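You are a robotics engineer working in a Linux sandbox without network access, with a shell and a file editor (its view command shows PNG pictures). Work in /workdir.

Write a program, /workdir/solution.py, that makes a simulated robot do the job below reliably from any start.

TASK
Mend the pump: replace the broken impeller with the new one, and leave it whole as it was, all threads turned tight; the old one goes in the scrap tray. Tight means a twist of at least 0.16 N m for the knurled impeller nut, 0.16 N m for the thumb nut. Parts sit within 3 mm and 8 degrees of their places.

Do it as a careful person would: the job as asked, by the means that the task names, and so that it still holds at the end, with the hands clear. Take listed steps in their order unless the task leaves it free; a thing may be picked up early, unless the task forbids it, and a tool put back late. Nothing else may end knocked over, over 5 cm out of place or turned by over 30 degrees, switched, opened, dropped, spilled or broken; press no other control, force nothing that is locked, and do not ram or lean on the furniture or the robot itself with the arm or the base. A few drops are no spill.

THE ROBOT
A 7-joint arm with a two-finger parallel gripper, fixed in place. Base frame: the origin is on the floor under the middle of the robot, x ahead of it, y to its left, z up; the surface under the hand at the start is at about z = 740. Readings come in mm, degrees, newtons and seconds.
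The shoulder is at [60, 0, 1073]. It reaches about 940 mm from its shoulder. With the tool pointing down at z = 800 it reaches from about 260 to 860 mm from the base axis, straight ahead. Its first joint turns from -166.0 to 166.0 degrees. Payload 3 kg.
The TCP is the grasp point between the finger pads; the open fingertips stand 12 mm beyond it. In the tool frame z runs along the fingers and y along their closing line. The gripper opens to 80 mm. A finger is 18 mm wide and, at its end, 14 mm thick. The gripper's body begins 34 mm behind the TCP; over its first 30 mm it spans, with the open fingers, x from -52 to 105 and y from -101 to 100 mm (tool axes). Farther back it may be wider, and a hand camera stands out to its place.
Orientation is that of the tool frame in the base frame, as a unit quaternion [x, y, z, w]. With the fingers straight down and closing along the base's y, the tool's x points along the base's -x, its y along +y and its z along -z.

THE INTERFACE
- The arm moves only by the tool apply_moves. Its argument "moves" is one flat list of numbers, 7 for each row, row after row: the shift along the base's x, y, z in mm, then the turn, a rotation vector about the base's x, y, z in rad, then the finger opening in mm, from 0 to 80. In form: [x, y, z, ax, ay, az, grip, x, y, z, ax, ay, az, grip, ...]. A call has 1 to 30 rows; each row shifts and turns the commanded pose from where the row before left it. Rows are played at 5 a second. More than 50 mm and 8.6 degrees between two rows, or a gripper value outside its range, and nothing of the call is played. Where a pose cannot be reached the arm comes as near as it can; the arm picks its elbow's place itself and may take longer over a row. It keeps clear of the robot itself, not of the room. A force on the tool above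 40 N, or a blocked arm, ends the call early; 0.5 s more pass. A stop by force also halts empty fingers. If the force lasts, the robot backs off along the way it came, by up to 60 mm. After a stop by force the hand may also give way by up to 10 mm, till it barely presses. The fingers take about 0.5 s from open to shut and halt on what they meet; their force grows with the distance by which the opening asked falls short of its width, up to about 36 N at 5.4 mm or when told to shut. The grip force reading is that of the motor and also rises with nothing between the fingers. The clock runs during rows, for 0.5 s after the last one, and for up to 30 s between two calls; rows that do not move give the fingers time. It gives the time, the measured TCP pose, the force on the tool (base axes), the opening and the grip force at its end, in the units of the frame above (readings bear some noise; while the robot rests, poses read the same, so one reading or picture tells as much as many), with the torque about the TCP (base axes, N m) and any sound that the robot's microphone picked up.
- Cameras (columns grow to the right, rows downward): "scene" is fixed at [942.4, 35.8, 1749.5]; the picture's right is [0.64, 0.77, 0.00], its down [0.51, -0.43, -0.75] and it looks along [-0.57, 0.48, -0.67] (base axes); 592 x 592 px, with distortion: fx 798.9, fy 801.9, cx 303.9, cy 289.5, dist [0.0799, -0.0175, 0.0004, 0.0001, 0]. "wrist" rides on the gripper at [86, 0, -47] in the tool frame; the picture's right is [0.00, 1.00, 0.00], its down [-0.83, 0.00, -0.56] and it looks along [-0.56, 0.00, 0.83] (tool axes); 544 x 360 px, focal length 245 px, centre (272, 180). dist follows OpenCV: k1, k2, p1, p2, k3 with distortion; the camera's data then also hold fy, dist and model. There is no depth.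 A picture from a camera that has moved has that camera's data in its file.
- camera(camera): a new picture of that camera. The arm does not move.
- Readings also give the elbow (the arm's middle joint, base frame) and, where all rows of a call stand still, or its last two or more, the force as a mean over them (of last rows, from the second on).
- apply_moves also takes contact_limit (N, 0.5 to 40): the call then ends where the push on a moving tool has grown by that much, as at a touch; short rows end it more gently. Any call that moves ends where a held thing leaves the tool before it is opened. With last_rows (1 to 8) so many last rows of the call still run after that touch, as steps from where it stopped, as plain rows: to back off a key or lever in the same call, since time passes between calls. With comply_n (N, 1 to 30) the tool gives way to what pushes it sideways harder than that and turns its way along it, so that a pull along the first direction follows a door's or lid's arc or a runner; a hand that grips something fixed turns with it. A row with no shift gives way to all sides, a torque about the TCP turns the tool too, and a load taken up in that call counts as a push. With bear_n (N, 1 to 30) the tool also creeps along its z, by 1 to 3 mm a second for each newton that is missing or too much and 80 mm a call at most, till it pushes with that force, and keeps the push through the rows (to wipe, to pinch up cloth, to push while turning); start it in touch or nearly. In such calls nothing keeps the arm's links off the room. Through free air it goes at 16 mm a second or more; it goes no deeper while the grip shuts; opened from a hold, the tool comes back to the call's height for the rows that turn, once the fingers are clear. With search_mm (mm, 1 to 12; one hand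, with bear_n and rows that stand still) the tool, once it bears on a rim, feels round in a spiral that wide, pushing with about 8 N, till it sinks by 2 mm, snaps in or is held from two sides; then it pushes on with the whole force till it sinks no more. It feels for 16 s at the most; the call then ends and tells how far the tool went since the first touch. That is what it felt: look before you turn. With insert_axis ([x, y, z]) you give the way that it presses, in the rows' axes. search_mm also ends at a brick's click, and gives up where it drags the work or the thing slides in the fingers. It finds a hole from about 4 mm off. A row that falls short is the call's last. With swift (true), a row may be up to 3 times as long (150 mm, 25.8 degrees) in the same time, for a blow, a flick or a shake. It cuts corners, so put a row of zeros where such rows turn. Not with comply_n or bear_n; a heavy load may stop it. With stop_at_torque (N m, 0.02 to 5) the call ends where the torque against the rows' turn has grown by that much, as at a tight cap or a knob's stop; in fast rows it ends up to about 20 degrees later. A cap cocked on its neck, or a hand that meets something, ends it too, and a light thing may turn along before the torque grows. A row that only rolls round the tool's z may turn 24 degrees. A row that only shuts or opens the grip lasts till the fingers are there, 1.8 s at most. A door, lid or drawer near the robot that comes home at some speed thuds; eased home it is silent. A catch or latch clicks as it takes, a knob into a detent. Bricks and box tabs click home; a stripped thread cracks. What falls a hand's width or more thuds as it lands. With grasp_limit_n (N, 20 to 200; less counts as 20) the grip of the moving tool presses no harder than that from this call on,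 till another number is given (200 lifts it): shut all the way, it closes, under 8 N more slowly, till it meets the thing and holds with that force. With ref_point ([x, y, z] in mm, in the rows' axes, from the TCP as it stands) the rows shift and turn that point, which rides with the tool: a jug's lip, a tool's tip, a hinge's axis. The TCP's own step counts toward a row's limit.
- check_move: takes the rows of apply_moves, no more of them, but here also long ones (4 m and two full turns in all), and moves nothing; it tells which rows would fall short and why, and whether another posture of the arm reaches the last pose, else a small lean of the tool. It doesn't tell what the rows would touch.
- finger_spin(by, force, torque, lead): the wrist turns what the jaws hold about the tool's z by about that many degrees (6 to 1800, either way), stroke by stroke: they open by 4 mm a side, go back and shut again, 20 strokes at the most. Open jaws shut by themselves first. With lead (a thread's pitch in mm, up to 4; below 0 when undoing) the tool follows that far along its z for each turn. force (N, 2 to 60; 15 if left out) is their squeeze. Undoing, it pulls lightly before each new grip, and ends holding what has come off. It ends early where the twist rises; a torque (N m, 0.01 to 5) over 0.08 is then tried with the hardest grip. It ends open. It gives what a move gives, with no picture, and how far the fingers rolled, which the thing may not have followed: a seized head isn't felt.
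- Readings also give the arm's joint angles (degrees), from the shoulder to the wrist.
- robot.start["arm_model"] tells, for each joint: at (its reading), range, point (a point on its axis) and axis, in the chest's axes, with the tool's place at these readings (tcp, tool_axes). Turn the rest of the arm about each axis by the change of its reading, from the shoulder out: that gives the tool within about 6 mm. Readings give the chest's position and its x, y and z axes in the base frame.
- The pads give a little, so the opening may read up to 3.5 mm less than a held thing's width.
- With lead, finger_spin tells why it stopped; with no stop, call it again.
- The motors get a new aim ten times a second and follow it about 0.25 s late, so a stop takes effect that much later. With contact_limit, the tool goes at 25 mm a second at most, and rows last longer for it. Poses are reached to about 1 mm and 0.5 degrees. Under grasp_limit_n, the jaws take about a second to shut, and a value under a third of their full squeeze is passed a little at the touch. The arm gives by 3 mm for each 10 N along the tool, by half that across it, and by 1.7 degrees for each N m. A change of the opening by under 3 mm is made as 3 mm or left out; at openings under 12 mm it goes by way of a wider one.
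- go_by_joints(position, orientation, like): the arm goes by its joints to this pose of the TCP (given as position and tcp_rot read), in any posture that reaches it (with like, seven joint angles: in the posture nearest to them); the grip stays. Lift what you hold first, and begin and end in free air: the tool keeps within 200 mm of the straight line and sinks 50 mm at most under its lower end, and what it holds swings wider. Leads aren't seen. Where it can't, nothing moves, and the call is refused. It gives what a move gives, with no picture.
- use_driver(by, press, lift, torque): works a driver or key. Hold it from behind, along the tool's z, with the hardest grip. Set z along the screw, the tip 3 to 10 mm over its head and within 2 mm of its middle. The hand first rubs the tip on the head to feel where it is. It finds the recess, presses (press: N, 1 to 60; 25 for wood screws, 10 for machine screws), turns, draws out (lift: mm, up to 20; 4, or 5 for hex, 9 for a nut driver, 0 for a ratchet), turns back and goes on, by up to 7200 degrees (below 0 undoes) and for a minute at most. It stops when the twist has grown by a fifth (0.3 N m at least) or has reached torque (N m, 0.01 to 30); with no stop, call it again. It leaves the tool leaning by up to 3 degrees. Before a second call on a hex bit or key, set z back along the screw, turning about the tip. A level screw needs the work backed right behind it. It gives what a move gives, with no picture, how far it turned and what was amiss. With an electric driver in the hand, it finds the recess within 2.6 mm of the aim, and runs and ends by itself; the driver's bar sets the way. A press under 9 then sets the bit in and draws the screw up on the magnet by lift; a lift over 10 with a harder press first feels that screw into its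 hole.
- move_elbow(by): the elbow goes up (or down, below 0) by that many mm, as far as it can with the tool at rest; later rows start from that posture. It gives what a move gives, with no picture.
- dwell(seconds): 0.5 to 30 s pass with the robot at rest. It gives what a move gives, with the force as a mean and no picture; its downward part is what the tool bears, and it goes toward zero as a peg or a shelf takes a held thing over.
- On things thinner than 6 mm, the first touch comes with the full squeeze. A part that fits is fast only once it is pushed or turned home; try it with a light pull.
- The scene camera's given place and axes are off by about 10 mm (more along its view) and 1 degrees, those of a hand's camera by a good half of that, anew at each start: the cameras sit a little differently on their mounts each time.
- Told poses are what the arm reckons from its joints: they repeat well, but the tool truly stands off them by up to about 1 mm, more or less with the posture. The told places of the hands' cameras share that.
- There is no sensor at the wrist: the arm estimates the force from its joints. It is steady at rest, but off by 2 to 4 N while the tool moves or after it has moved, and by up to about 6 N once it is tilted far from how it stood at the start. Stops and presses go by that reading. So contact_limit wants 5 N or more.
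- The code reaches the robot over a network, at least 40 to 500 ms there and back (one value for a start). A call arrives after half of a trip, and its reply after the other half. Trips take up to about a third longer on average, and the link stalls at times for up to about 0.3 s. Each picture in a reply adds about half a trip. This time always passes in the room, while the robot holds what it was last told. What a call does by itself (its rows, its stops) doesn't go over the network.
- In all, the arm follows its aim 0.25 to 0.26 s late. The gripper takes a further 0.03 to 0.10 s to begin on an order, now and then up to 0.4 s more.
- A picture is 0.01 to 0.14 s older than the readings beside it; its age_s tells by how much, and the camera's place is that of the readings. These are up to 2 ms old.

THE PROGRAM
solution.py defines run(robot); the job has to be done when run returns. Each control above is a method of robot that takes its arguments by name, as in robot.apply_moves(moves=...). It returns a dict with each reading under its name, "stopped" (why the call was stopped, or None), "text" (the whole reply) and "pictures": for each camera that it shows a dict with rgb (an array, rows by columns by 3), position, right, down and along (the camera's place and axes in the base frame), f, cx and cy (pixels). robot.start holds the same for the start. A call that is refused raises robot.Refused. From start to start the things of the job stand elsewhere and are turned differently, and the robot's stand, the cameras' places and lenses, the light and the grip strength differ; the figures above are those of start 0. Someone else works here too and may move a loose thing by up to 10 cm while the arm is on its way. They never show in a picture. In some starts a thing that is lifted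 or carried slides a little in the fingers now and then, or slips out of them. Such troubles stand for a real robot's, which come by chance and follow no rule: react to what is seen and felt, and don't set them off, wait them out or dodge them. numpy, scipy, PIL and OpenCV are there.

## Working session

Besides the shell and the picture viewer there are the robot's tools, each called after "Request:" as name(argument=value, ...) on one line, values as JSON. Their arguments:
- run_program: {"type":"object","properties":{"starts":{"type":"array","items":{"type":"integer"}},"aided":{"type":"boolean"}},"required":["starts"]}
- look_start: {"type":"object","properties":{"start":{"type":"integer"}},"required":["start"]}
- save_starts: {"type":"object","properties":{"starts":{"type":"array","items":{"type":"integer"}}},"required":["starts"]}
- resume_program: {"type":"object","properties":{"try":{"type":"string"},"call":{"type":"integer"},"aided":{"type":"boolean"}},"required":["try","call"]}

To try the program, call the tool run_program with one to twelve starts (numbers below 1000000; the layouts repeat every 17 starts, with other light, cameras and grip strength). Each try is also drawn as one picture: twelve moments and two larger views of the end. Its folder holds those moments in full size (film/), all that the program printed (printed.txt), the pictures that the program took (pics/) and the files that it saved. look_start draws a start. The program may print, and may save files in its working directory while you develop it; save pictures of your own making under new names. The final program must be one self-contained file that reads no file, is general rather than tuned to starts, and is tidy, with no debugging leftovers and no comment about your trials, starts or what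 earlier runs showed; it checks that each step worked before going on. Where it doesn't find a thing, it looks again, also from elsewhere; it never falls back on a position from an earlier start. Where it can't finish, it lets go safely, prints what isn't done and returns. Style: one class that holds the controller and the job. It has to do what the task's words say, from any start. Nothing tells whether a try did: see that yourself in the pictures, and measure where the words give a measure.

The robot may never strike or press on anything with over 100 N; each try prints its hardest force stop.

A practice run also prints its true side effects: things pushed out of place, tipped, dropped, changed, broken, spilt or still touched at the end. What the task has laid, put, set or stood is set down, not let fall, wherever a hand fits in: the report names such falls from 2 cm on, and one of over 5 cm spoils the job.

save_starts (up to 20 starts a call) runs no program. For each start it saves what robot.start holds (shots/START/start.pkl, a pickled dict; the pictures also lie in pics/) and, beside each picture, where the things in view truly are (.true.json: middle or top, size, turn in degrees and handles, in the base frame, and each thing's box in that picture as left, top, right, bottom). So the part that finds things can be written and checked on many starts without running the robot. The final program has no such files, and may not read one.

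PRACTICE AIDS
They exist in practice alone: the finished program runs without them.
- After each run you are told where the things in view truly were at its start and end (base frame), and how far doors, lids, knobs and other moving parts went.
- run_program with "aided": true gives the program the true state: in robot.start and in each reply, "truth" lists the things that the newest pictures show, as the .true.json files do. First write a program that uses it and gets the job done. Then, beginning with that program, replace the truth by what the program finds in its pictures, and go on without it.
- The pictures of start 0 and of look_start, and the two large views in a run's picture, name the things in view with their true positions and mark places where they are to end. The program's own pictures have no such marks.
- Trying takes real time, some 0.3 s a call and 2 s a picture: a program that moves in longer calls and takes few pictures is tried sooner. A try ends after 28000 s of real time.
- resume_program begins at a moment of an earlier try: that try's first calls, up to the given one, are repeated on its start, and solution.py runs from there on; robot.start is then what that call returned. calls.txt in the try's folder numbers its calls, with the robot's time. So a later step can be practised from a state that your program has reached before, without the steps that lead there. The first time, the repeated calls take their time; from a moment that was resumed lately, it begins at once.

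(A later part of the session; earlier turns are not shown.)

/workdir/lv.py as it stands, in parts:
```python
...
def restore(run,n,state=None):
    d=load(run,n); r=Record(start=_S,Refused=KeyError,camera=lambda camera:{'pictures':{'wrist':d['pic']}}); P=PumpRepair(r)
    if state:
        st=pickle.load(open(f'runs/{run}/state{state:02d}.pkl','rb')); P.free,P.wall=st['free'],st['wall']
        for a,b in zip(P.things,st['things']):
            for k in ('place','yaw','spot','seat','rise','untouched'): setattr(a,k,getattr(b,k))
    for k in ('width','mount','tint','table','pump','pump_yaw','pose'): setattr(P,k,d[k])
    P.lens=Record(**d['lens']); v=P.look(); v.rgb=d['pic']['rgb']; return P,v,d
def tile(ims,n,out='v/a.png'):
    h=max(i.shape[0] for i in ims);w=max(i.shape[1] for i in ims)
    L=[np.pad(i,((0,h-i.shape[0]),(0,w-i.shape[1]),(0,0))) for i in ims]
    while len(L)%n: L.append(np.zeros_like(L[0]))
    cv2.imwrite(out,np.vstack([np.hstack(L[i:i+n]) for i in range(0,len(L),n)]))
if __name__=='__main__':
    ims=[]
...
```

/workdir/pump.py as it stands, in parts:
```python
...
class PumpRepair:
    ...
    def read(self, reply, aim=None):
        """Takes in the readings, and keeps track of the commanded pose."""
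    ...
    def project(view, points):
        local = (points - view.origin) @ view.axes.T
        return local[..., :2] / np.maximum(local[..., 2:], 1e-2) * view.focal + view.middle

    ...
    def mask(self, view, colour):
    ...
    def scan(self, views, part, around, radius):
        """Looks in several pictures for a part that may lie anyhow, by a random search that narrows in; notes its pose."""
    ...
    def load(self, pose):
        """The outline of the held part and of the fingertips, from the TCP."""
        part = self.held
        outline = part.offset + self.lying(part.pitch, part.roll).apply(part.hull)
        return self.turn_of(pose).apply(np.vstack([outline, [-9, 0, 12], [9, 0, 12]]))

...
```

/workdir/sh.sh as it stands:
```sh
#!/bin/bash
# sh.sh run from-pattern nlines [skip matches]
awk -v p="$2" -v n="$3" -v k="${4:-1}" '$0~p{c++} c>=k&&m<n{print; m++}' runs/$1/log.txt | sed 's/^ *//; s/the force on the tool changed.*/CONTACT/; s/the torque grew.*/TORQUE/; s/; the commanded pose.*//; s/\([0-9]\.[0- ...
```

Request:
run_program(starts=[1,2,4,6], aided=true)

```text
start 1: the program ran to its end; ended at 3158 s after 1382 calls; force stops 0; side effects: none; picture: runs/040_start1/film.png
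truly, at the start (base frame, mm): new impeller middle [336.0, 539.0, 753.0], turned -78.0 degrees; suction plate middle [0.0, 615.0, 815.0], turned 0.0 degrees; strainer cage middle [0.0, 615.0, 831.0], turned 0.0 degrees; thumb nut middle [0.0, 669.0, 845.0], turned 0.0 degrees; thumb nut middle [-47.0, 588.0, 845.0], turned 0.0 degrees; thumb nut middle [47.0, 588.0, 845.0], turned 0.0 degrees; scrap top [186.0, 565.0, 744.0], turned -19.0 degrees; scrap tray middle [186.0, 565.0, 755.0], turned -19.0 degrees
truly, at the end (base frame, mm): new impeller middle [336.0, 539.0, 753.0], turned -78.0 degrees; suction plate middle [-169.0, 491.0, 749.0], turned 0.0 degrees; strainer cage middle [-199.0, 641.0, 761.0], turned 0.0 degrees; knurled impeller nut middle [5.0, 505.0, 752.0], turned 149.0 degrees; thumb nut middle [101.0, 653.0, 747.0], turned 131.0 degrees; thumb nut middle [49.0, 468.0, 747.0], turned 96.0 degrees; broken impeller middle [0.0, 615.0, 800.0], turned 0.0 degrees; scrap top [186.0, 565.0, 744.0], turned -19.0 degrees; scrap tray middle [186.0, 565.0, 755.0], turned -19.0 degrees; leaflet middle [102.0, 878.0, 873.0], turned 10.0 degrees
46 tilt51 | true err [267.8, 311.7, 32.9] tilt 90
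2640 SCAN impeller nut L390 True r109 z12 tilt89 | true err [-1.3, 0.3, -0.7] tilt 90
2663 SCAN impeller nut L394 False r109 z12 tilt89 | true err [-1.3, 0.3, -0.7] tilt 90
2686 SCAN impeller nut L398 True r332 z46 tilt55 | true err [261.3, 306.2, 33.4] tilt 90
2710 SCAN impeller nut L402 False r332 z46 tilt55 | true err [261.3, 306.2, 33.4] tilt 90
2733 SCAN impeller nut L406 False r332 z46 tilt55 | true err [261.3, 306.2, 33.4] tilt 90
2755 SCAN impeller nut L410 False r332 z46 tilt55 | true err [261.3, 306.2, 33.4] tilt 90
2779 SCAN impeller nut L414 True r109 z11 tilt92 | true err [-0.5, 0.5, -1.5] tilt 90
2802 SCAN impeller nut L418 False r109 z11 tilt92 | true err [-0.5, 0.5, -1.5] tilt 90
2824 SCAN impeller nut L422 False r109 z11 tilt92 | true err [-0.5, 0.5, -1.5] tilt 90
2847 SCAN impeller nut L426 True r108 z11 tilt80 | true err [-0.8, 1.6, -1.9] tilt 90
2870 SCAN impeller nut L430 False r108 z11 tilt80 | true err [-0.8, 1.6, -1.9] tilt 90
2894 SCAN impeller nut L434 False r108 z11 tilt80 | true err [-0.8, 1.6, -1.9] tilt 90
2917 SCAN impeller nut L438 True r110 z11 tilt89 | true err [-1.3, -0.1, -1.5] tilt 90
2940 SCAN impeller nut L442 False r110 z11 tilt89 | true err [-1.3, -0.1, -1.5] tilt 90
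2964 SCAN impeller nut L446 True r313 z55 tilt59 | true err [238.1, 304.9, 42.5] tilt 90
2987 SCAN impeller nut L450 False r313 z55 tilt59 | true err [238.1, 304.9, 42.5] tilt 90
3011 SCAN impeller nut L454 False r313 z55 tilt59 | true err [238.1, 304.9, 42.5] tilt 90
3032 SCAN impeller nut L458 False r313 z55 tilt59 | true err [238.1, 304.9, 42.5] tilt 90
3056 SCAN impeller nut L462 True r109 z11 tilt90 | true err [-1.1, 0.5, -2.1] tilt 90
3079 SCAN impeller nut L466 False r109 z11 tilt90 | true err [-1.1, 0.5, -2.1] tilt 90
3101 SCAN impeller nut L470 False r109 z11 tilt90 | true err [-1.1, 0.5, -2.1] tilt 90
3124 SCAN impeller nut L474 True r109 z11 tilt82 | true err [-0.2, 0.5, -2.2] tilt 90
3148 SCAN impeller nut L478 False r109 z11 tilt82 | true err [-0.2, 0.5, -2.2] tilt 90
3148 TROUBLE the impeller nut is nowhere to be seen
Stopped: the impeller nut is nowhere to be seen. Not done: take off the impeller nut; take off the broken impeller; fit the new impeller; fit the impeller nut; fit the suction plate; fit the strainer cage; fit the thumb nut 3; fit the thumb nut 2; fit the thumb nut 1; retighten the thumb nut 3; retighten the thumb nut 2; retighten the thumb nut 1.
t 3157.8 pics 481 calls 1382

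start 2: the program ran to its end; ended at 667 s after 274 calls; force stops 0; side effects: rw foot on the floor; picture: runs/040_start2/film.png
truly, at the start (base frame, mm): new impeller middle [182.0, 569.0, 753.0], turned 136.0 degrees; suction plate middle [50.0, 715.0, 815.0], turned 0.0 degrees; strainer cage middle [50.0, 715.0, 831.0], turned 0.0 degrees; thumb nut middle [50.0, 769.0, 845.0], turned 0.0 degrees; thumb nut middle [3.0, 688.0, 845.0], turned 0.0 degrees; thumb nut middle [97.0, 688.0, 845.0], turned 0.0 degrees; scrap top [254.0, 759.0, 744.0], turned -177.0 degrees
truly, at the end (base frame, mm): new impeller middle [182.0, 569.0, 753.0], turned 136.0 degrees; suction plate middle [50.0, 715.0, 815.0], turned 0.0 degrees; strainer cage middle [50.0, 715.0, 831.0], turned 0.0 degrees; thumb nut middle [169.0, 664.0, 747.0], turned 117.0 degrees; thumb nut middle [97.0, 688.0, 845.0], turned 0.0 degrees; scrap top [254.0, 759.0, 744.0], turned -177.0 degrees; scrap tray middle [254.0, 759.0, 755.0], turned -177.0 degrees; leaflet middle [142.0, 1004.0, 873.0], turned 12.0 degrees
DROP thumb nut 1 at r108
132 TROUBLE the thumb nut 1 slipped out of the fingers
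154 SCAN thumb nut 1 L14 True r129 z7 tilt1 | true err [-0.2, 0.1, -0.6] tilt 0
DROP thumb nut 2 at r103
257 TROUBLE the thumb nut 2 slipped out of the fingers
278 SCAN thumb nut 2 L21 False r112 z7 tilt0 | true err [-121.5, -56.1, -98.6] tilt 0
302 SCAN thumb nut 2 L25 False r112 z7 tilt0 | true err [-121.5, -56.1, -98.6] tilt 0
327 SCAN thumb nut 2 L29 False r112 z7 tilt0 | true err [-121.5, -56.1, -98.6] tilt 0
352 SCAN thumb nut 2 L33 False r112 z7 tilt0 | true err [-121.5, -56.1, -98.6] tilt 0
379 SCAN thumb nut 2 L37 False r112 z7 tilt0 | true err [-121.5, -56.1, -98.6] tilt 0
404 SCAN thumb nut 2 L41 False r112 z7 tilt0 | true err [-121.5, -56.1, -98.6] tilt 0
429 SCAN thumb nut 2 L45 False r112 z7 tilt0 | true err [-121.5, -56.1, -98.6] tilt 0
454 SCAN thumb nut 2 L49 False r112 z7 tilt0 | true err [-121.5, -56.1, -98.6] tilt 0
479 SCAN thumb nut 2 L53 False r112 z7 tilt0 | true err [-121.5, -56.1, -98.6] tilt 0
504 SCAN thumb nut 2 L57 False r112 z7 tilt0 | true err [-121.5, -56.1, -98.6] tilt 0
529 SCAN thumb nut 2 L61 False r112 z7 tilt0 | true err [-121.5, -56.1, -98.6] tilt 0
554 SCAN thumb nut 2 L65 False r112 z7 tilt0 | true err [-121.5, -56.1, -98.6] tilt 0
580 SCAN thumb nut 2 L69 False r112 z7 tilt0 | true err [-121.5, -56.1, -98.6] tilt 0
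605 SCAN thumb nut 2 L73 False r112 z7 tilt0 | true err [-121.5, -56.1, -98.6] tilt 0
631 SCAN thumb nut 2 L77 False r112 z7 tilt0 | true err [-121.5, -56.1, -98.6] tilt 0
656 SCAN thumb nut 2 L81 False r112 z7 tilt0 | true err [-121.5, -56.1, -98.6] tilt 0
656 TROUBLE the thumb nut 2 is nowhere to be seen
Stopped: the thumb nut 2 is nowhere to be seen. Not done: take off the thumb nut 2; take off the thumb nut 3; take off the strainer cage; take off the suction plate; take off the impeller nut; take off the broken impeller; fit the new impeller; fit the impeller nut; fit the suction plate; fit the strainer cage; fit the thumb nut 3; fit the thumb nut 2; fit the thumb nut 1; retighten the thumb nut 3; retighten the thumb nut 2; retighten the thumb nut 1.
t 667.3 pics 84 calls 274

start 4: the program ran to its end; ended at 2080 s after 1021 calls; force stops 0; side effects: none; picture: runs/040_start4/film.png
truly, at the start (base frame, mm): new impeller middle [317.0, 569.0, 753.0], turned 128.0 degrees; suction plate middle [150.0, 665.0, 815.0], turned 0.0 degrees; strainer cage middle [150.0, 665.0, 831.0], turned 0.0 degrees; thumb nut middle [150.0, 719.0, 845.0], turned 0.0 degrees; thumb nut middle [103.0, 638.0, 845.0], turned 0.0 degrees; thumb nut middle [197.0, 638.0, 845.0], turned 0.0 degrees; scrap top [384.0, 739.0, 744.0], turned -4.0 degrees
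truly, at the end (base frame, mm): suction plate middle [151.0, 665.0, 815.0], turned 0.0 degrees; strainer cage middle [151.0, 666.0, 831.0], turned 0.0 degrees; thumb nut middle [150.0, 719.0, 845.0], turned -52.0 degrees; thumb nut middle [103.0, 638.0, 845.0], turned 57.0 degrees; thumb nut middle [197.0, 638.0, 845.0], turned 159.0 degrees; broken impeller middle [427.0, 735.0, 757.0], turned 27.0 degrees; scrap top [432.0, 744.0, 744.0], turned -4.0 degrees; leaflet middle [247.0, 927.0, 873.0], turned 0.0 degrees; scrap tray middle [432.0, 744.0, 755.0], turned -4.0 degrees
te at r141
472 TROUBLE the suction plate slipped out of the fingers
489 SCAN suction plate L48 True r147 z25 tilt14 | true err [0.2, -0.7, -0.5] tilt 14
516 SCAN suction plate L52 True r147 z25 tilt14 | true err [0.2, -0.6, -0.3] tilt 14
565 SCAN suction plate L56 True r330 z9 tilt0 | true err [-0.2, -1.0, 0.1] tilt 0
DROP impeller nut at r53
666 TROUBLE the impeller nut slipped out of the fingers
695 SCAN impeller nut L66 True r39 z70 tilt27 | true err [0.4, -1.0, 0.1] tilt 27
717 SCAN impeller nut L70 True r38 z70 tilt27 | true err [0.1, -0.7, -0.1] tilt 27
764 SCAN impeller nut L74 False r175 z7 tilt0 | true err [-1.0, -2.0, -0.4] tilt 0
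786 SCAN impeller nut L78 True r173 z7 tilt1 | true err [0.4, 0.0, 0.0] tilt 0
808 SCAN impeller nut L82 False r173 z7 tilt1 | true err [0.4, 0.0, 0.0] tilt 0
829 SCAN impeller nut L86 True r173 z7 tilt1 | true err [0.4, -0.6, -0.7] tilt 0
851 SCAN impeller nut L90 True r173 z7 tilt0 | true err [0.5, -0.5, -0.7] tilt 0
DROP broken impeller at r45
899 TROUBLE the broken impeller slipped out of the fingers
924 SCAN broken impeller L98 True r217 z29 tilt24 | true err [-1.0, -0.9, -0.3] tilt 25
947 SCAN broken impeller L102 True r218 z28 tilt24 | true err [-0.4, -0.4, -1.0] tilt 25
971 SCAN broken impeller L106 True r218 z28 tilt25 | true err [-0.5, -0.2, -0.9] tilt 25
988 TROUBLE the fingers did not get hold of the broken impeller
1011 SCAN broken impeller L110 True r219 z27 tilt23 | true err [0.4, -0.3, -1.1] tilt 23
1034 SCAN broken impeller L114 True r219 z27 tilt22 | true err [0.5, -0.2, -1.0] tilt 23
1052 TROUBLE the fingers did not get hold of the broken impeller
1074 SCAN broken impeller L118 True r219 z13 tilt0 | true err [-0.2, -0.5, 0.0] tilt 0
1097 SCAN broken impeller L122 True r219 z14 tilt0 | true err [-0.0, -0.6, 0.2] tilt 0
DROP new impeller at r77
1154 TROUBLE the new impeller slipped out of the fingers
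1179 SCAN new impeller L134 True r263 z16 tilt5 | true err [0.1, -0.6, -0.2] tilt 4
1202 SCAN new impeller L138 True r263 z16 tilt4 | true err [0.6, -0.7, -0.3] tilt 4
1252 SCAN new impeller L143 True r366 z13 tilt0 | true err [0.0, -1.0, -0.1] tilt 0
1252 TROUBLE the new impeller needs a new grip
1480 SCAN strainer cage L160 True r207 z28 tilt7 | true err [0.3, -0.8, -1.1] tilt 6
1531 SCAN strainer cage L164 True r327 z21 tilt0 | true err [-0.4, -0.5, 0.1] tilt 0
1531 TROUBLE the strainer cage needs a new grip
The pump is mended, and the broken impeller lies in the scrap tray.
t 2079.7 pics 183 calls 1021

start 6: the program ran to its end; ended at 2405 s after 1076 calls; force stops 4, the hardest at 54 N; side effects: none; picture: runs/040_start6/film.png
truly, at the start (base frame, mm): new impeller middle [124.0, 760.0, 753.0], turned 17.0 degrees; suction plate middle [50.0, 615.0, 815.0], turned 0.0 degrees; strainer cage middle [50.0, 615.0, 831.0], turned 0.0 degrees; thumb nut middle [50.0, 669.0, 845.0], turned 0.0 degrees; thumb nut middle [3.0, 588.0, 845.0], turned 0.0 degrees; thumb nut middle [97.0, 588.0, 845.0], turned 0.0 degrees; scrap top [292.0, 619.0, 744.0], turned 121.0 degrees; scrap tray middle [292.0, 619.0, 755.0], turned 121.0 degrees
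truly, at the end (base frame, mm): suction plate middle [49.0, 615.0, 815.0], turned 0.0 degrees; strainer cage middle [51.0, 615.0, 831.0], turned 0.0 degrees; thumb nut middle [50.0, 669.0, 845.0], turned 126.0 degrees; thumb nut middle [3.0, 588.0, 845.0], turned 107.0 degrees; thumb nut middle [97.0, 588.0, 845.0], turned 127.0 degrees; broken impeller middle [292.0, 620.0, 757.0], turned 9.0 degrees; scrap top [292.0, 619.0, 744.0], turned 121.0 degrees; leaflet middle [141.0, 951.0, 873.0], turned -2.0 degrees; scrap tray middle [292.0, 619.0, 755.0], turned 121.0 degrees
r [0.4, 0.6, 0.6] tilt 0
DROP impeller nut at r51
767 TROUBLE the impeller nut slipped out of the fingers
801 SCAN impeller nut L66 True r23 z70 tilt90 | true err [-0.6, 0.0, 0.7] tilt 90
825 SCAN impeller nut L70 True r23 z70 tilt90 | true err [-0.7, 0.1, 0.9] tilt 90
836 TROUBLE the hand was held up on its way
872 SCAN impeller nut L77 True r23 z70 tilt89 | true err [-0.6, 0.1, 0.9] tilt 90
896 SCAN impeller nut L81 True r23 z70 tilt90 | true err [-0.1, 0.3, 0.9] tilt 90
907 TROUBLE the hand was held up on its way
942 SCAN impeller nut L88 True r23 z70 tilt89 | true err [-0.3, 0.4, 1.0] tilt 90
966 SCAN impeller nut L92 True r22 z70 tilt90 | true err [0.1, 0.2, 0.7] tilt 90
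976 TROUBLE the hand was held up on its way
1010 SCAN impeller nut L99 True r23 z70 tilt90 | true err [-0.7, 0.0, 0.8] tilt 90
1034 SCAN impeller nut L103 True r23 z70 tilt89 | true err [-0.6, 0.0, 0.7] tilt 90
1095 SCAN impeller nut L107 False r169 z7 tilt0 | true err [-12.0, -5.0, -4.3] tilt 90
1119 SCAN impeller nut L111 False r169 z7 tilt0 | true err [-12.0, -5.0, -4.3] tilt 90
1143 SCAN impeller nut L115 True r165 z11 tilt92 | true err [0.5, 0.5, -0.6] tilt 90
DROP broken impeller at r118
1214 TROUBLE the broken impeller slipped out of the fingers
1234 SCAN broken impeller L121 True r126 z13 tilt0 | true err [0.1, 0.8, 0.8] tilt 0
DROP new impeller at r82
1292 TROUBLE the new impeller slipped out of the fingers
1320 SCAN new impeller L135 True r223 z13 tilt1 | true err [0.1, 1.5, 0.7] tilt 0
1345 SCAN new impeller L139 True r223 z13 tilt0 | true err [-0.4, 1.2, 0.6] tilt 0
1420 SCAN impeller nut L148 True r165 z11 tilt91 | true err [0.2, 0.8, -0.7] tilt 90
1470 SCAN impeller nut L152 False r169 z7 tilt0 | true err [-6.0, -1.0, -4.3] tilt 90
1495 SCAN impeller nut L156 False r169 z7 tilt0 | true err [-6.0, -1.0, -4.3] tilt 90
1519 SCAN impeller nut L160 True r166 z11 tilt90 | true err [0.3, 0.3, -0.2] tilt 90
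1519 TROUBLE the impeller nut needs a new grip
1547 SCAN impeller nut L164 True r166 z11 tilt90 | true err [0.3, 0.3, -0.1] tilt 90
1597 SCAN impeller nut L168 True r165 z6 tilt0 | true err [0.3, 1.0, 0.0] tilt 180
1597 TROUBLE the impeller nut needs a new grip
2108 SCAN thumb nut 1 L193 True r122 z7 tilt1 | true err [-0.6, -0.0, 0.3] tilt 0
2128 TROUBLE the fingers did not get hold of the thumb nut 1
2149 SCAN thumb nut 1 L197 True r175 z7 tilt2 | true err [0.3, 0.8, 0.3] tilt 0
The pump is mended, and the broken impeller lies in the scrap tray.
t 2404.4 pics 204 calls 1076
```

```bash
cd /workdir && head -40 runs/040_start1/printed.txt | cut -c1-130; ./sh.sh 040_start6 'pick_roughly impeller nut' 22
```

```text
DROP thumb nut 1 at r104
122 TROUBLE the thumb nut 1 slipped out of the fingers
142 SCAN thumb nut 1 L14 True r109 z7 tilt1 | true err [-0.8, 0.2, -1.0] tilt 0
DROP thumb nut 2 at r139
241 TROUBLE the thumb nut 2 slipped out of the fingers
260 SCAN thumb nut 2 L21 True r140 z7 tilt1 | true err [-0.5, -0.3, -1.0] tilt 0
DROP thumb nut 3 at r105
357 TROUBLE the thumb nut 3 slipped out of the fingers
376 SCAN thumb nut 3 L28 True r102 z21 tilt1 | true err [-0.7, -0.8, -0.8] tilt 0
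400 SCAN thumb nut 3 L32 True r102 z21 tilt1 | true err [-1.0, -0.8, -0.7] tilt 0
446 SCAN thumb nut 3 L36 True r179 z7 tilt1 | true err [-1.3, 0.1, -0.9] tilt 0
DROP suction plate at r147
501 TROUBLE the suction plate slipped out of the fingers
517 SCAN suction plate L48 True r155 z13 tilt3 | true err [-0.9, -1.1, -1.1] tilt 3
545 SCAN suction plate L52 True r155 z13 tilt3 | true err [-0.8, -1.1, -1.1] tilt 3
574 TROUBLE the suction plate slipped out of the fingers
590 SCAN suction plate L56 True r155 z13 tilt3 | true err [-0.6, -0.4, -1.1] tilt 3
617 SCAN suction plate L60 True r155 z13 tilt3 | true err [-0.6, -0.4, -1.3] tilt 3
666 SCAN suction plate L64 True r210 z9 tilt0 | true err [-0.8, -0.7, -0.6] tilt 0
DROP impeller nut at r44
766 TROUBLE the impeller nut slipped out of the fingers
796 SCAN impeller nut L74 True r109 z12 tilt91 | true err [-1.2, 0.4, -1.1] tilt 90
818 SCAN impeller nut L78 False r109 z12 tilt91 | true err [-1.2, 0.4, -1.1] tilt 90
840 SCAN impeller nut L82 True r109 z13 tilt90 | true err [-0.8, 0.5, -0.4] tilt 90
863 SCAN impeller nut L86 False r109 z13 tilt90 | true err [-0.8, 0.5, -0.4] tilt 90
886 SCAN impeller nut L90 True r109 z11 tilt89 | true err [-1.3, 0.2, -2.0] tilt 90
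908 SCAN impeller nut L94 False r109 z11 tilt89 | true err [-1.3, 0.2, -2.0] tilt 90
930 SCAN impeller nut L98 True r110 z12 tilt87 | true err [-1.0, -0.4, -0.9] tilt 90
953 SCAN impeller nut L102 False r110 z12 tilt87 | true err [-1.0, -0.4, -0.9] tilt 90
976 SCAN impeller nut L106 False r110 z12 tilt87 | true err [-1.0, -0.4, -0.9] tilt 90
996 SCAN impeller nut L110 False r110 z12 tilt87 | true err [-1.0, -0.4, -0.9] tilt 90
1020 SCAN impeller nut L114 True r341 z39 tilt70 | true err [271.5, 307.3, 26.4] tilt 90
1043 SCAN impeller nut L118 False r341 z39 tilt70 | true err [271.5, 307.3, 26.4] tilt 90
1064 SCAN impeller nut L122 False r341 z39 tilt70 | true err [271.5, 307.3, 26.4] tilt 90
1087 SCAN impeller nut L126 False r341 z39 tilt70 | true err [271.5, 307.3, 26.4] tilt 90
1110 SCAN impeller nut L130 True r110 z12 tilt89 | true err [-1.6, 0.1, -1.0] tilt 90
1132 SCAN impeller nut L134 False r110 z12 tilt89 | true err [-1.6, 0.1, -1.0] tilt 90
1155 SCAN impeller nut L138 True r109 z11 tilt89 | true err [-0.9, 0.4, -1.7] tilt 90
1176 SCAN impeller nut L142 False r109 z11 tilt89 | true err [-0.9, 0.4, -1.7] tilt 90
1199 SCAN impeller nut L146 True r110 z11 tilt89 | true err [-1.1, -0.7, -1.4] tilt 90
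>pick_roughly impeller nut
#376 check (every row is in reach) every row is in reach
best impeller nut (11.25 [27.3, 610.1, 817.9, 188.4, 10.9, -74.2] -15.47 0) gaps [1.7, 3.3, 5.3, 8.7] stretch 569.61 t 2.15
#377 834.5 17r [-21.6, -3.7, -78.0] a-63 g38  -> (-0.6 606.5 862.6) F (-2.7 -0.2 -3.2) Tz -0.13 w 37.7 
>settle [-1.3, 605.9, 837.6, 188.4, 10.9, -74.2]
#378 835.9 2r [0.0, 0.0, -25.0] a0 g38  -> (-0.5 607.9 859.8) F (-1.8 -1.9 2.8) Tz -0.11 w 38.1 stopped in row 2: the force on the tool passed its limit at 53 N (the read
TROUBLE RuntimeError('the hand was held up on its way')
scene truth [["new impeller", [124.0, 760.0, 753.0], 0], ["suction plate", [-125.0, 490.0, 749.0], 0], ["strainer cage", [-150.0, 645.0, 761.0], 0], ["knurled impeller nu
#380 838.2 dwell {'seconds': 1.0} -> (-0.5 607.8 859.9) F (-1.9 -1.7 2.5) Tz -0.12 w 38.1 
#381 840.2 1r [0.0, 0.0, 0.0] a0 g48  -> (-0.5 607.7 859.9) F (-1.6 0.4 -2.0) Tz -0.08 w 47.9 
#382 841.6 3r [0.0, 0.0, 66.3] a0 g48  -> (-0.7 607.4 925.2) F (-2.0 0.4 -3.7) Tz -0.17 w 47.9 
>take_off impeller nut
#383 845.5 15r [50.3, 7.3, -22.3] a-62 g34  -> (49.2 615.4 903.1) F (0.2 1.2 0.1) Tz 0.02 w 34.0 
#385 LOOK 74 [49.2, 615.4, 903.1, 103.1, -0.2, -0.1]
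#386 850.2 15r [0.2, -0.1, 0.3] a120 g34  -> (50.0 615.4 903.4) F (-0.5 0.2 -0.5) Tz 0.1 w 34.0 
#387 LOOK 75 [50.0, 615.4, 903.4, 223.4, 0.0, -0.1]
#388 857.5 30r [-0.0, -0.1, 0.2] a-232 g34  -> (50.0 615.7 903.0) F (0.5 -1.3 0.2) Tz -0.04 w 34.0 
#389 858.6 1r [-0.1, -0.2, 0.3] a-8 g34  -> (50.5 615.5 903.1) F (0.7 -0.3 -0.7) Tz -0.12 w 34.0 
#390 LOOK 76 [50.5, 615.5, 903.1, -17.2, 0.1, -0.0]
seat impeller nut False ([-0.1, -0.4, -0.4] 0.42) d [-29.4, -6.0, -3.9] truth [28.0, 610.0, 803.0] yaw 99.0 tilt 90 err [-7.6, -0.9, 7.8]
>locate impeller nut
>look_round impeller nut [20.4, 609.1, 810.8] 200 200
```

```bash
cd /workdir && head -30 runs/040_start6/printed.txt | cut -c1-130; head -20 runs/040_start4/printed.txt | cut -c1-130; python3 lv.py 3 0.9 040_start1:398,399,400,418,419,420 040_start6:66,67,68
```

```text
DROP thumb nut 1 at r111
136 TROUBLE the thumb nut 1 slipped out of the fingers
158 SCAN thumb nut 1 L14 True r122 z6 tilt1 | true err [-0.4, 0.1, 0.1] tilt 0
DROP thumb nut 2 at r140
266 TROUBLE the thumb nut 2 slipped out of the fingers
288 SCAN thumb nut 2 L21 True r164 z13 tilt90 | true err [0.6, 1.0, 0.9] tilt 90
312 SCAN thumb nut 2 L25 True r164 z12 tilt90 | true err [0.6, 0.7, 0.1] tilt 90
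359 SCAN thumb nut 2 L29 True r295 z6 tilt3 | true err [-0.3, 0.8, 0.2] tilt 0
DROP thumb nut 3 at r140
469 TROUBLE the thumb nut 3 slipped out of the fingers
492 SCAN thumb nut 3 L36 True r167 z7 tilt0 | true err [0.4, 0.3, 0.6] tilt 0
DROP suction plate at r65
551 TROUBLE the suction plate slipped out of the fingers
570 SCAN suction plate L48 True r63 z76 tilt24 | true err [-0.2, 0.7, 0.6] tilt 24
599 SCAN suction plate L52 True r63 z76 tilt24 | true err [-0.2, 0.8, 0.7] tilt 24
654 SCAN suction plate L56 True r214 z9 tilt0 | true err [0.4, 0.6, 0.6] tilt 0
DROP impeller nut at r51
767 TROUBLE the impeller nut slipped out of the fingers
801 SCAN impeller nut L66 True r23 z70 tilt90 | true err [-0.6, 0.0, 0.7] tilt 90
825 SCAN impeller nut L70 True r23 z70 tilt90 | true err [-0.7, 0.1, 0.9] tilt 90
836 TROUBLE the hand was held up on its way
872 SCAN impeller nut L77 True r23 z70 tilt89 | true err [-0.6, 0.1, 0.9] tilt 90
896 SCAN impeller nut L81 True r23 z70 tilt90 | true err [-0.1, 0.3, 0.9] tilt 90
907 TROUBLE the hand was held up on its way
942 SCAN impeller nut L88 True r23 z70 tilt89 | true err [-0.3, 0.4, 1.0] tilt 90
966 SCAN impeller nut L92 True r22 z70 tilt90 | true err [0.1, 0.2, 0.7] tilt 90
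976 TROUBLE the hand was held up on its way
1010 SCAN impeller nut L99 True r23 z70 tilt90 | true err [-0.7, 0.0, 0.8] tilt 90
1034 SCAN impeller nut L103 True r23 z70 tilt89 | true err [-0.6, 0.0, 0.7] tilt 90
1095 SCAN impeller nut L107 False r169 z7 tilt0 | true err [-12.0, -5.0, -4.3] tilt 90
DROP thumb nut 1 at r133
121 TROUBLE the thumb nut 1 slipped out of the fingers
140 SCAN thumb nut 1 L14 True r131 z7 tilt1 | true err [-0.4, -0.4, -0.3] tilt 0
DROP thumb nut 2 at r111
236 TROUBLE the thumb nut 2 slipped out of the fingers
254 SCAN thumb nut 2 L21 True r271 z7 tilt2 | true err [0.2, -1.0, -0.5] tilt 0
276 SCAN thumb nut 2 L25 True r271 z7 tilt0 | true err [0.2, -1.1, -0.4] tilt 0
DROP thumb nut 3 at r115
373 TROUBLE the thumb nut 3 slipped out of the fingers
392 SCAN thumb nut 3 L32 True r140 z7 tilt1 | true err [0.2, -0.1, -0.2] tilt 0
440 SCAN strainer cage L41 True r207 z28 tilt7 | true err [0.4, -0.8, -0.9] tilt 6
DROP suction plate at r141
472 TROUBLE the suction plate slipped out of the fingers
489 SCAN suction plate L48 True r147 z25 tilt14 | true err [0.2, -0.7, -0.5] tilt 14
516 SCAN suction plate L52 True r147 z25 tilt14 | true err [0.2, -0.6, -0.3] tilt 14
565 SCAN suction plate L56 True r330 z9 tilt0 | true err [-0.2, -1.0, 0.1] tilt 0
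DROP impeller nut at r53
666 TROUBLE the impeller nut slipped out of the fingers
695 SCAN impeller nut L66 True r39 z70 tilt27 | true err [0.4, -1.0, 0.1] tilt 27
717 SCAN impeller nut L70 True r38 z70 tilt27 | true err [0.1, -0.7, -0.1] tilt 27
```

View /workdir/v/a.png

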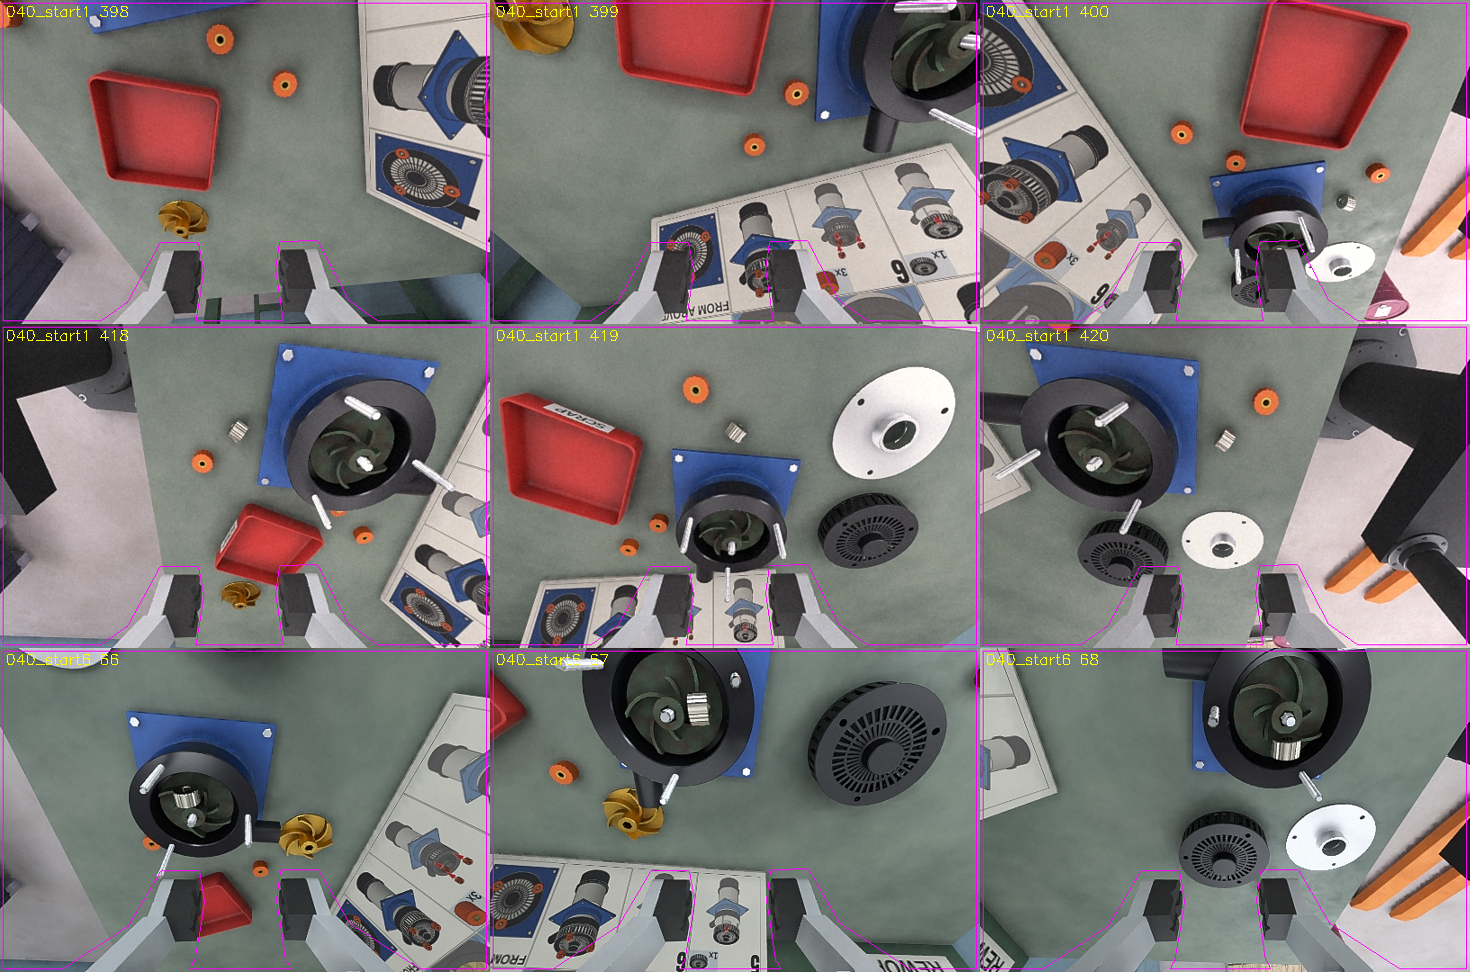

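```bash
cd /workdir && ./sh.sh 040_start4 'pick_roughly broken' 14; echo; ./sh.sh 040_start4 'pick_roughly broken' 14 2; echo;  ./sh.sh 040_start6 'pick_roughly thumb nut 1' 14; echo; ./sh.sh 040_start6 'pick_roughly impeller nut' 45 4
```

```text
>pick_roughly broken impeller
#484 check (every row is in reach) every row is in reach
best broken impeller (50.76 [321.7, 789.7, 782.9, 270.2, 30.0, 0.1] 30.0 0) gaps [2.9, 22.5, 22.8, 28.0] stretch 673.93 t 1.69
#485 978.1 7r [26.7, 94.7, -93.9] a18 g40  -> (321.6 774.8 846.9) F (1.3 2.7 -0.2) Tz -0.02 w 40.5 
>settle [321.7, 774.7, 820.9, 270.2, 30.0, 0.1]
#486 979.2 2r [0.0, -0.0, -25.3] a0 g40  -> (321.1 775.0 821.3) F (-0.1 2.9 1.2) Tz 0.11 w 40.5 
#487 980.0 1r [0.4, -0.2, -0.3] a-0 g40  -> (321.5 775.0 820.2) F (-0.1 2.4 2.2) Tz 0.14 w 40.5 
#488 980.8 1r [0.2, -0.2, 0.5] a-0 g40  -> (322.0 774.1 821.5) F (0.4 2.2 1.6) Tz 0.01 w 40.5 
#489 981.6 1r [-0.2, 0.4, -0.4] a-0 g40  -> (320.9 775.1 821.1) F (0.8 1.3 1.4) Tz 0.02 w 40.5 
#490 982.4 1r [0.6, -0.3, -0.1] a-0 g40  -> (322.3 774.8 820.7) F (-0.3 1.3 0.3) Tz -0.06 w 40.5 
#491 985.6 14r [-0.5, 15.0, -37.8] a0 g40 cl8} -> (322.4 786.3 794.5) F (1.6 2.5 2.8) Tz 0.1 w 40.5 stopped in row 13: CONTACT
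#492 987.1 5r [-0.7, 3.4, -11.6] a0 g40 cl8} -> (322.7 787.0 793.9) F (0.5 3.5 0.9) Tz 0.13 w 40.5 stopped in row 4: CONTACT
#493 988.3 3r [-1.0, -12.3, 27.0] a0 g40  -> (321.5 773.0 820.2) F (2.3 0.8 -0.1) Tz -0.05 w 40.5 
TROUBLE RuntimeError('the fingers did not get hold of the broken impeller')

>pick_roughly broken impeller
#517 check (every row is in reach) every row is in reach
best broken impeller (43.92 [321.6, 792.8, 781.3, 254.5, 28.9, -8.0] 23.94 0) gaps [3.7, 3.9, 11.5, 11.8] stretch 673.71 t 1.8
#518 1041.7 6r [22.4, 98.3, -95.0] a3 g40  -> (317.7 779.0 844.8) F (1.5 2.4 1.3) Tz 0.15 w 40.5 
>settle [317.6, 778.4, 819.3, 254.5, 28.9, -8.0]
#519 1042.7 2r [-0.0, -0.2, -25.1] a0 g40  -> (317.4 779.0 819.1) F (-0.5 2.5 -0.3) Tz 0.0 w 40.5 
#520 1043.5 1r [0.1, -0.4, 0.2] a0 g40  -> (317.6 778.8 819.0) F (-0.6 2.6 -0.5) Tz 0.0 w 40.5 
#521 1044.4 1r [-0.0, -0.3, 0.2] a0 g40  -> (317.3 777.5 819.1) F (0.5 2.2 -0.4) Tz -0.02 w 40.5 
#522 1045.2 1r [0.2, 0.6, 0.2] a-0 g40  -> (318.0 778.3 819.8) F (1.6 2.3 -0.4) Tz -0.07 w 40.5 
#523 1046.0 1r [-0.3, 0.1, -0.3] a-0 g40  -> (317.9 778.3 819.7) F (1.3 2.3 -0.6) Tz -0.08 w 40.5 
#524 1049.2 14r [4.0, 14.4, -38.1] a0 g40 cl8} -> (321.0 789.1 792.4) F (0.1 2.3 1.7) Tz 0.06 w 40.5 stopped in row 13: CONTACT
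#525 1050.4 4r [0.6, 3.7, -11.1] a0 g40 cl8} -> (321.1 789.0 791.6) F (0.8 0.6 1.2) Tz -0.06 w 40.5 stopped in row 3: CONTACT
#526 1051.8 3r [-3.5, -10.6, 27.7] a0 g40  -> (316.5 778.1 818.8) F (0.5 2.0 1.3) Tz -0.04 w 40.5 
TROUBLE RuntimeError('the fingers did not get hold of the broken impeller')

>pick_roughly thumb nut 1
#958 check (every row is in reach) every row is in reach
best thumb nut 1 (5.75 [146.4, 541.0, 755.9, 110.2, 28.1, 10.4] -29.78 0) gaps [10.6, 15.4, 16.1, 18.4] stretch 416.56 t 2.05
#959 2119.3 23r [6.4, -13.1, -121.9] a-144 g40  -> (151.0 526.0 819.3) F (0.9 -0.2 -0.5) Tz 0.1 w 40.1 
>settle [151.6, 526.9, 793.9, 110.2, 28.1, 10.4]
#960 2120.5 2r [0.2, 0.3, -25.1] a0 g40  -> (151.6 526.6 793.9) F (2.3 0.7 0.4) Tz 0.24 w 40.1 
#961 2124.1 14r [-5.2, 14.2, -38.0] a0 g40 cl8} -> (146.4 539.3 757.8) F (0.6 -0.8 5.7) Tz 0.23 w 40.1 
#962 2125.4 1r [0.0, 0.0, 0.0] a0 g0  -> (147.8 540.0 756.0) F (0.8 2.2 -0.9) Tz 0.21 w 0.0 stopped in row 1: the force on the tool passed its limit at 43 N (the readings
#963 2126.6 1r [0.0, 0.0, 0.0] a0 g40  -> (149.8 539.6 757.5) F (6.6 0.4 5.3) Tz 0.21 w 39.4 
#964 2128.4 5r [3.8, -13.1, 37.9] a-0 g40  -> (151.6 526.6 793.7) F (0.2 1.1 1.3) Tz 0.02 w 40.1 
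TROUBLE RuntimeError('the fingers did not get hold of the thumb nut 1')
scene truth [["suction plate", [49.0, 615.0, 815.0], 0], ["strainer cage", [51.0, 615.0, 831.0], 0], ["thumb nut", [176.0, 494.0, 747.0], 0], ["thumb nut", [3.0, 588.0, 8
#966 2130.7 dwell {'seconds': 1.0} -> (151.4 526.7 793.5) F (0.0 1.1 1.2) Tz -0.01 w 40.1 
#967 2131.7 1r [0.0, 0.0, 0.0] a0 g50  -> (151.4 526.7 793.5) F (0.3 1.2 1.2) Tz 0.03 w 50.0 

>pick_roughly impeller nut
best impeller nut (11.67 [27.4, 610.0, 813.8, 8.9, 0.0, 0.0] 90.89 0) gaps [-0.9, 1.1, 6.6, 6.6] stretch 525.52 t 0.15
#470 1045.4 30r [6.2, 0.0, -52.9] a-234 g38  -> (27.0 610.0 886.8) F (-1.0 0.6 -0.5) Tz 0.08 w 38.1 
#471 1047.0 4r [0.7, 0.0, -6.7] a-31 g38  -> (28.4 609.9 879.9) F (-0.6 1.0 -0.7) Tz -0.07 w 38.1 
>settle [27.4, 610.0, 855.8, 8.9, 0.0, 0.0]
#472 1048.4 2r [-0.3, 0.0, -24.7] a0 g38  -> (27.5 609.7 855.2) F (-0.8 0.1 -0.2) Tz 0.08 w 38.1 
#473 1049.4 1r [-0.0, 0.2, 0.4] a-0 g38  -> (27.4 609.6 855.1) F (-0.9 0.2 -0.3) Tz 0.09 w 38.1 
#474 1050.4 1r [0.0, 0.3, 0.5] a-0 g38  -> (27.8 610.6 856.3) F (-1.0 0.3 -0.4) Tz 0.05 w 38.1 
#475 1051.4 1r [-0.3, -0.4, -0.3] a0 g38  -> (27.2 609.9 856.3) F (0.2 1.0 -1.6) Tz -0.01 w 38.1 
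#476 1055.4 15r [0.2, 0.1, -42.2] a-0 g38 cl8} -> (27.5 610.2 819.1) F (1.6 -0.6 -0.5) Tz 0.23 w 38.1 stopped in row 15: CONTACT
#477 1056.9 2r [-0.1, -0.2, -5.3] a-0 g38 cl8} -> (27.5 610.1 818.8) F (0.6 -0.7 1.1) Tz 0.24 w 38.1 stopped in row 2: CONTACT
#478 1058.1 1r [0.0, 0.0, 0.0] a0 g0  -> (27.5 610.3 818.9) F (0.6 -0.2 0.0) Tz 0.21 w 21.8 
>park
>set_down [-70.0, 735.0, 740.7]
#479 check (every row is in reach) every row is in reach
best impeller nut (68.89 [-68.4, 736.9, 761.1, 228.8, 20.2, -17.7]) gaps [4.3, 7.1, 25.1, 27.6] stretch 625.03 t 0.49
#480 1065.5 30r [-89.0, 117.7, 31.3] a198 g0  -> (-61.6 727.2 850.5) F (0.0 -0.3 -1.4) Tz 0.06 w 21.8 
#481 1067.2 4r [-6.8, 9.2, -40.1] a14 g0  -> (-68.7 736.3 810.9) F (0.9 -0.3 -3.4) Tz 0.07 w 21.8 
#482 1072.3 28r [0.0, 0.0, -69.2] a0 g0 cl6} -> (-68.2 736.2 761.0) F (0.2 1.4 0.0) Tz 0.05 w 21.8 stopped in row 22: CONTACT
#483 1073.5 1r [0.0, 0.0, 0.0] a0 g34  -> (-68.1 736.1 760.9) F (0.6 1.7 -0.6) Tz 0.04 w 33.7 
#484 1075.0 3r [0.0, 0.0, 75.0] a0 g34  -> (-68.0 736.0 835.3) F (-1.6 2.5 -2.7) Tz -0.19 w 33.7 
#485 1076.6 4r [-31.5, -35.0, -6.0] a-0 g34  -> (-99.5 701.2 829.6) F (-0.4 0.4 -1.2) Tz -0.05 w 33.7 
>locate impeller nut
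>look_round impeller nut [-70.0, 735.0, 740.7] 200 200
#486 1083.4 30r [44.6, 8.9, 110.9] a-220 g34  -> (-54.6 709.6 939.8) F (-0.7 1.0 -1.3) Tz 0.08 w 33.7 
#487 LOOK 107 [-54.6, 709.6, 939.8, 9.1, 0.1, 0.1]
#488 1087.1 12r [-0.1, 0.1, 0.3] a90 g34  -> (-54.8 709.1 939.3) F (0.1 1.4 -1.5) Tz -0.01 w 33.7 
#489 LOOK 108 [-54.8, 709.1, 939.3, 99.5, 0.1, -0.1]
#490 1091.0 12r [-0.1, 0.3, 0.4] a90 g34  -> (-54.6 709.4 939.8) F (-0.5 -0.3 -1.9) Tz 0.17 w 33.7 
#491 LOOK 109 [-54.6, 709.4, 939.8, 189.2, -0.1, -0.0]
#492 1094.7 12r [-0.1, 0.2, 0.3] a90 g34  -> (-54.1 709.7 939.5) F (0.2 -0.3 0.1) Tz 0.09 w 33.7 
#493 LOOK 110 [-54.1, 709.7, 939.5, 279.4, -0.1, -0.2]
SCAN impeller nut L107 False r169 z7 tilt0 | true err [-12.0, -5.0, -4.3] tilt 90 [-70.0, 735.0, 740.7] [0.0, 0.0, 1.0] t 4.67
>look_round impeller nut [49.9, 615.3, 740.7] 200 200
#494 1106.1 30r [89.7, -81.1, 0.3] a-239 g34  -> (35.4 628.5 940.3) F (-2.4 0.2 -0.7) Tz -0.09 w 33.7 
#495 1107.9 5r [14.8, -13.4, 0.2] a-40 g34  -> (50.1 614.6 939.8) F (-2.5 -1.1 -0.1) Tz 0.15 w 33.7 
#496 LOOK 111 [50.1, 614.6, 939.8, 0.8, 0.1, 0.0]
#497 1111.6 12r [-0.1, 0.2, 0.3] a90 g34  -> (50.3 615.1 939.4) F (0.1 0.2 -0.3) Tz 0.15 w 33.7 
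#498 LOOK 112 [50.3, 615.1, 939.4, 91.0, 0.2, 0.0]
#499 1115.4 12r [-0.1, 0.0, 0.4] a90 g34  -> (49.9 614.9 939.3) F (-0.7 -0.8 -1.6) Tz -0.06 w 33.7 
#500 LOOK 113 [49.9, 614.9, 939.3, 181.0, 0.2, 0.1]
#501 1119.1 12r [0.0, 0.1, 0.4] a90 g34  -> (50.3 615.0 939.6) F (-1.4 0.5 0.3) Tz 0.06 w 33.7 
#502 LOOK 114 [50.3, 615.0, 939.6, 271.0, 0.2, 0.0]
SCAN impeller nut L111 False r169 z7 tilt0 | true err [-12.0, -5.0, -4.3] tilt 90 [-70.0, 735.0, 740.7] [0.0, 0.0, 1.0] t 4.28
>look_round impeller nut [-80.1, 840.4, 740.7] 200 200
```

```bash
cd /workdir && cat > t8.py <<'EOF'
from lv import *
import sys,time,glob,re
from multiprocessing import Pool
import pump
def setup(run,L,name):
    log=open(f'runs/{run}/log.txt').read()
    i=log.index('LOOK %d '%L); k=int(re.findall(r'STEP (\d+)',log[:i])[-1])
    P,v,d=restore(run,L,k); views=[]; truths=[]
    st=pickle.load(open(f'runs/{run}/state{k:02d}.pkl','rb')); P.brink=st['brink']
    for j in range(4):
        Q,v,d=restore(run,L+j); views.append(v); truths+=d['truth']
    part=[t for t in P.things if t.name==name][0]
    key={'impeller nut':'knurled'}.get(name,name.rstrip(' 123'))
    ts=[t for t in truths if key in t['name'] and t.get('centre')]
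    m=re.findall(r'>look_round .* (\[.*\]) (\d+) \d+',log[:i])[-1]
    return P,part,views,ts,np.array(eval(m[0])),int(m[1])
def one(a):
    P,part,views,ts,around,radius=setup(*a); rec=[]
    base=P.fit_freely
    def ff(v,p,g):
        r=base(v,p,g); rec.append(r); return r
    P.fit_freely=ff; lk=P.likeness; cols=[]
    def like(v,m,p,g,s):
        r=lk(v,m,p,g,s)
        if len(g)==1: cols.append(r[0])
        return r
    P.likeness=like
    t0=time.time(); ok=P.scan(views,part,around,radius)
    out=[(min([np.linalg.norm(g[:3]-t['centre']) for t in ts] or [999]),q,c,g[2]-P.table) for (g,q),c in zip(rec[1::2],cols)]
    out.sort(key=lambda o:-o[1]-0.3*o[2])
    return '%s %s '%(a,ok)+' | '.join('e%.0f q%.2f c%.2f z%.0f'%o for o in out[:3])+' %.0fs'%(time.time()-t0)
if __name__=='__main__':
    C=[('040_start1',L,'impeller nut') for L in (74,78,82,86,90,94,106,114,398,418,446)]+[('040_start4',L,'impeller nut') for L in (66,74,78,82)]+[('040_start6',L,'impeller nut') for L in (66,107,111,115,152,156)]
    with Pool(2) as p:
        for r in p.map(one,C,1): print(r)
EOF
OMP_NUM_THREADS=1 python3 t8.py
```

```text
('040_start1', 74, 'impeller nut') True e2 q0.88 c0.32 z12 | e131 q0.49 c0.36 z72 | e116 q0.47 c0.32 z76 5s
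('040_start1', 78, 'impeller nut') False e174 q0.51 c0.37 z61 | e127 q0.49 c0.40 z79 | e129 q0.39 c0.50 z78 5s
('040_start1', 82, 'impeller nut') True e1 q0.64 c0.28 z12 | e1 q0.64 c0.28 z12 | e1 q0.62 c0.28 z13 5s
('040_start1', 86, 'impeller nut') False e125 q0.51 c0.27 z82 | e128 q0.42 c0.43 z75 | e128 q0.36 c0.52 z77 5s
('040_start1', 90, 'impeller nut') True e2 q0.73 c0.25 z11 | e15 q0.46 c0.23 z26 | e141 q0.43 c0.13 z9 5s
('040_start1', 94, 'impeller nut') False e129 q0.38 c0.53 z77 | e113 q0.41 c0.30 z74 | e116 q0.41 c0.27 z66 5s
('040_start1', 106, 'impeller nut') False e376 q0.80 c-5.03 z8 | e373 q0.78 c-5.04 z8 | e419 q0.79 c-5.05 z8 5s
('040_start1', 114, 'impeller nut') True e397 q0.65 c0.28 z46 | e409 q0.47 c0.46 z39 | e169 q0.46 c0.43 z66 5s
('040_start1', 398, 'impeller nut') False e395 q0.59 c0.30 z47 | e169 q0.50 c0.40 z66 | e398 q0.52 c0.25 z51 5s
('040_start1', 418, 'impeller nut') False e125 q0.53 c0.25 z82 | e129 q0.41 c0.46 z78 | e119 q0.45 c0.28 z70 5s
('040_start1', 446, 'impeller nut') False e391 q0.54 c0.25 z55 | e393 q0.53 c0.26 z55 | e168 q0.50 c0.19 z78 5s
('040_start4', 66, 'impeller nut') True e1 q0.96 c0.74 z70 | e94 q0.55 c0.28 z60 | e39 q0.43 c0.44 z81 5s
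('040_start4', 74, 'impeller nut') False e122 q0.58 c0.12 z49 | e136 q0.49 c0.08 z61 | e136 q0.48 c-0.03 z73 5s
('040_start4', 78, 'impeller nut') True e0 q0.99 c0.27 z7 | e188 q0.47 c0.46 z79 | e157 q0.44 c0.27 z76 5s
('040_start4', 82, 'impeller nut') False e136 q0.53 c0.05 z60 | e135 q0.52 c0.04 z61 | e134 q0.46 c0.04 z62 5s
('040_start6', 66, 'impeller nut') True e1 q0.87 c0.52 z70 | e1 q0.76 c0.38 z70 | e21 q0.53 c0.32 z71 5s
('040_start6', 107, 'impeller nut') False e178 q0.48 c0.47 z67 | e187 q0.54 c0.21 z20 | e183 q0.52 c0.19 z25 5s
('040_start6', 111, 'impeller nut') False e178 q0.45 c0.39 z75 | e219 q0.47 c0.23 z73 | e218 q0.48 c0.13 z76 5s
('040_start6', 115, 'impeller nut') True e1 q0.69 c0.20 z11 | e0 q0.65 c0.24 z11 | e180 q0.60 c0.16 z31 5s
('040_start6', 152, 'impeller nut') False e177 q0.48 c0.49 z66 | e175 q0.50 c0.35 z75 | e171 q0.55 c0.10 z30 5s
('040_start6', 156, 'impeller nut') False e223 q0.46 c0.30 z70 | e228 q0.43 c0.29 z88 | e191 q0.45 c0.19 z67 4s
```

```bash
cd /workdir && cat > t9.py <<'EOF'
from t8 import *
ims=[]
for a in [('040_start1',78),('040_start4',74),('040_start6',107),('040_start6',152),('040_start4',82)]:
    P,part,views,ts,around,radius=setup(*a,'impeller nut')
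    for v in views:
        c=P.project(v,np.array(ts[0]['centre'],float)).astype(int)
        g=P.mask(v,'grey'); t=P.mask(v,'table')
        m=np.dstack([np.maximum(g,0.5*t)*255]*3).astype(np.uint8)
        for im in (v.rgb[...,::-1],m):
            ims.append(cv2.resize(cv2.getRectSubPix(np.ascontiguousarray(im),(56,56),(float(np.clip(c[0],0,543)),float(np.clip(c[1],0,359)))),None,fx=3,fy=3,interpolation=cv2.INTER_CUBIC))
tile(ims,8)
EOF
python3 t9.py
```

```text
(no output)
```

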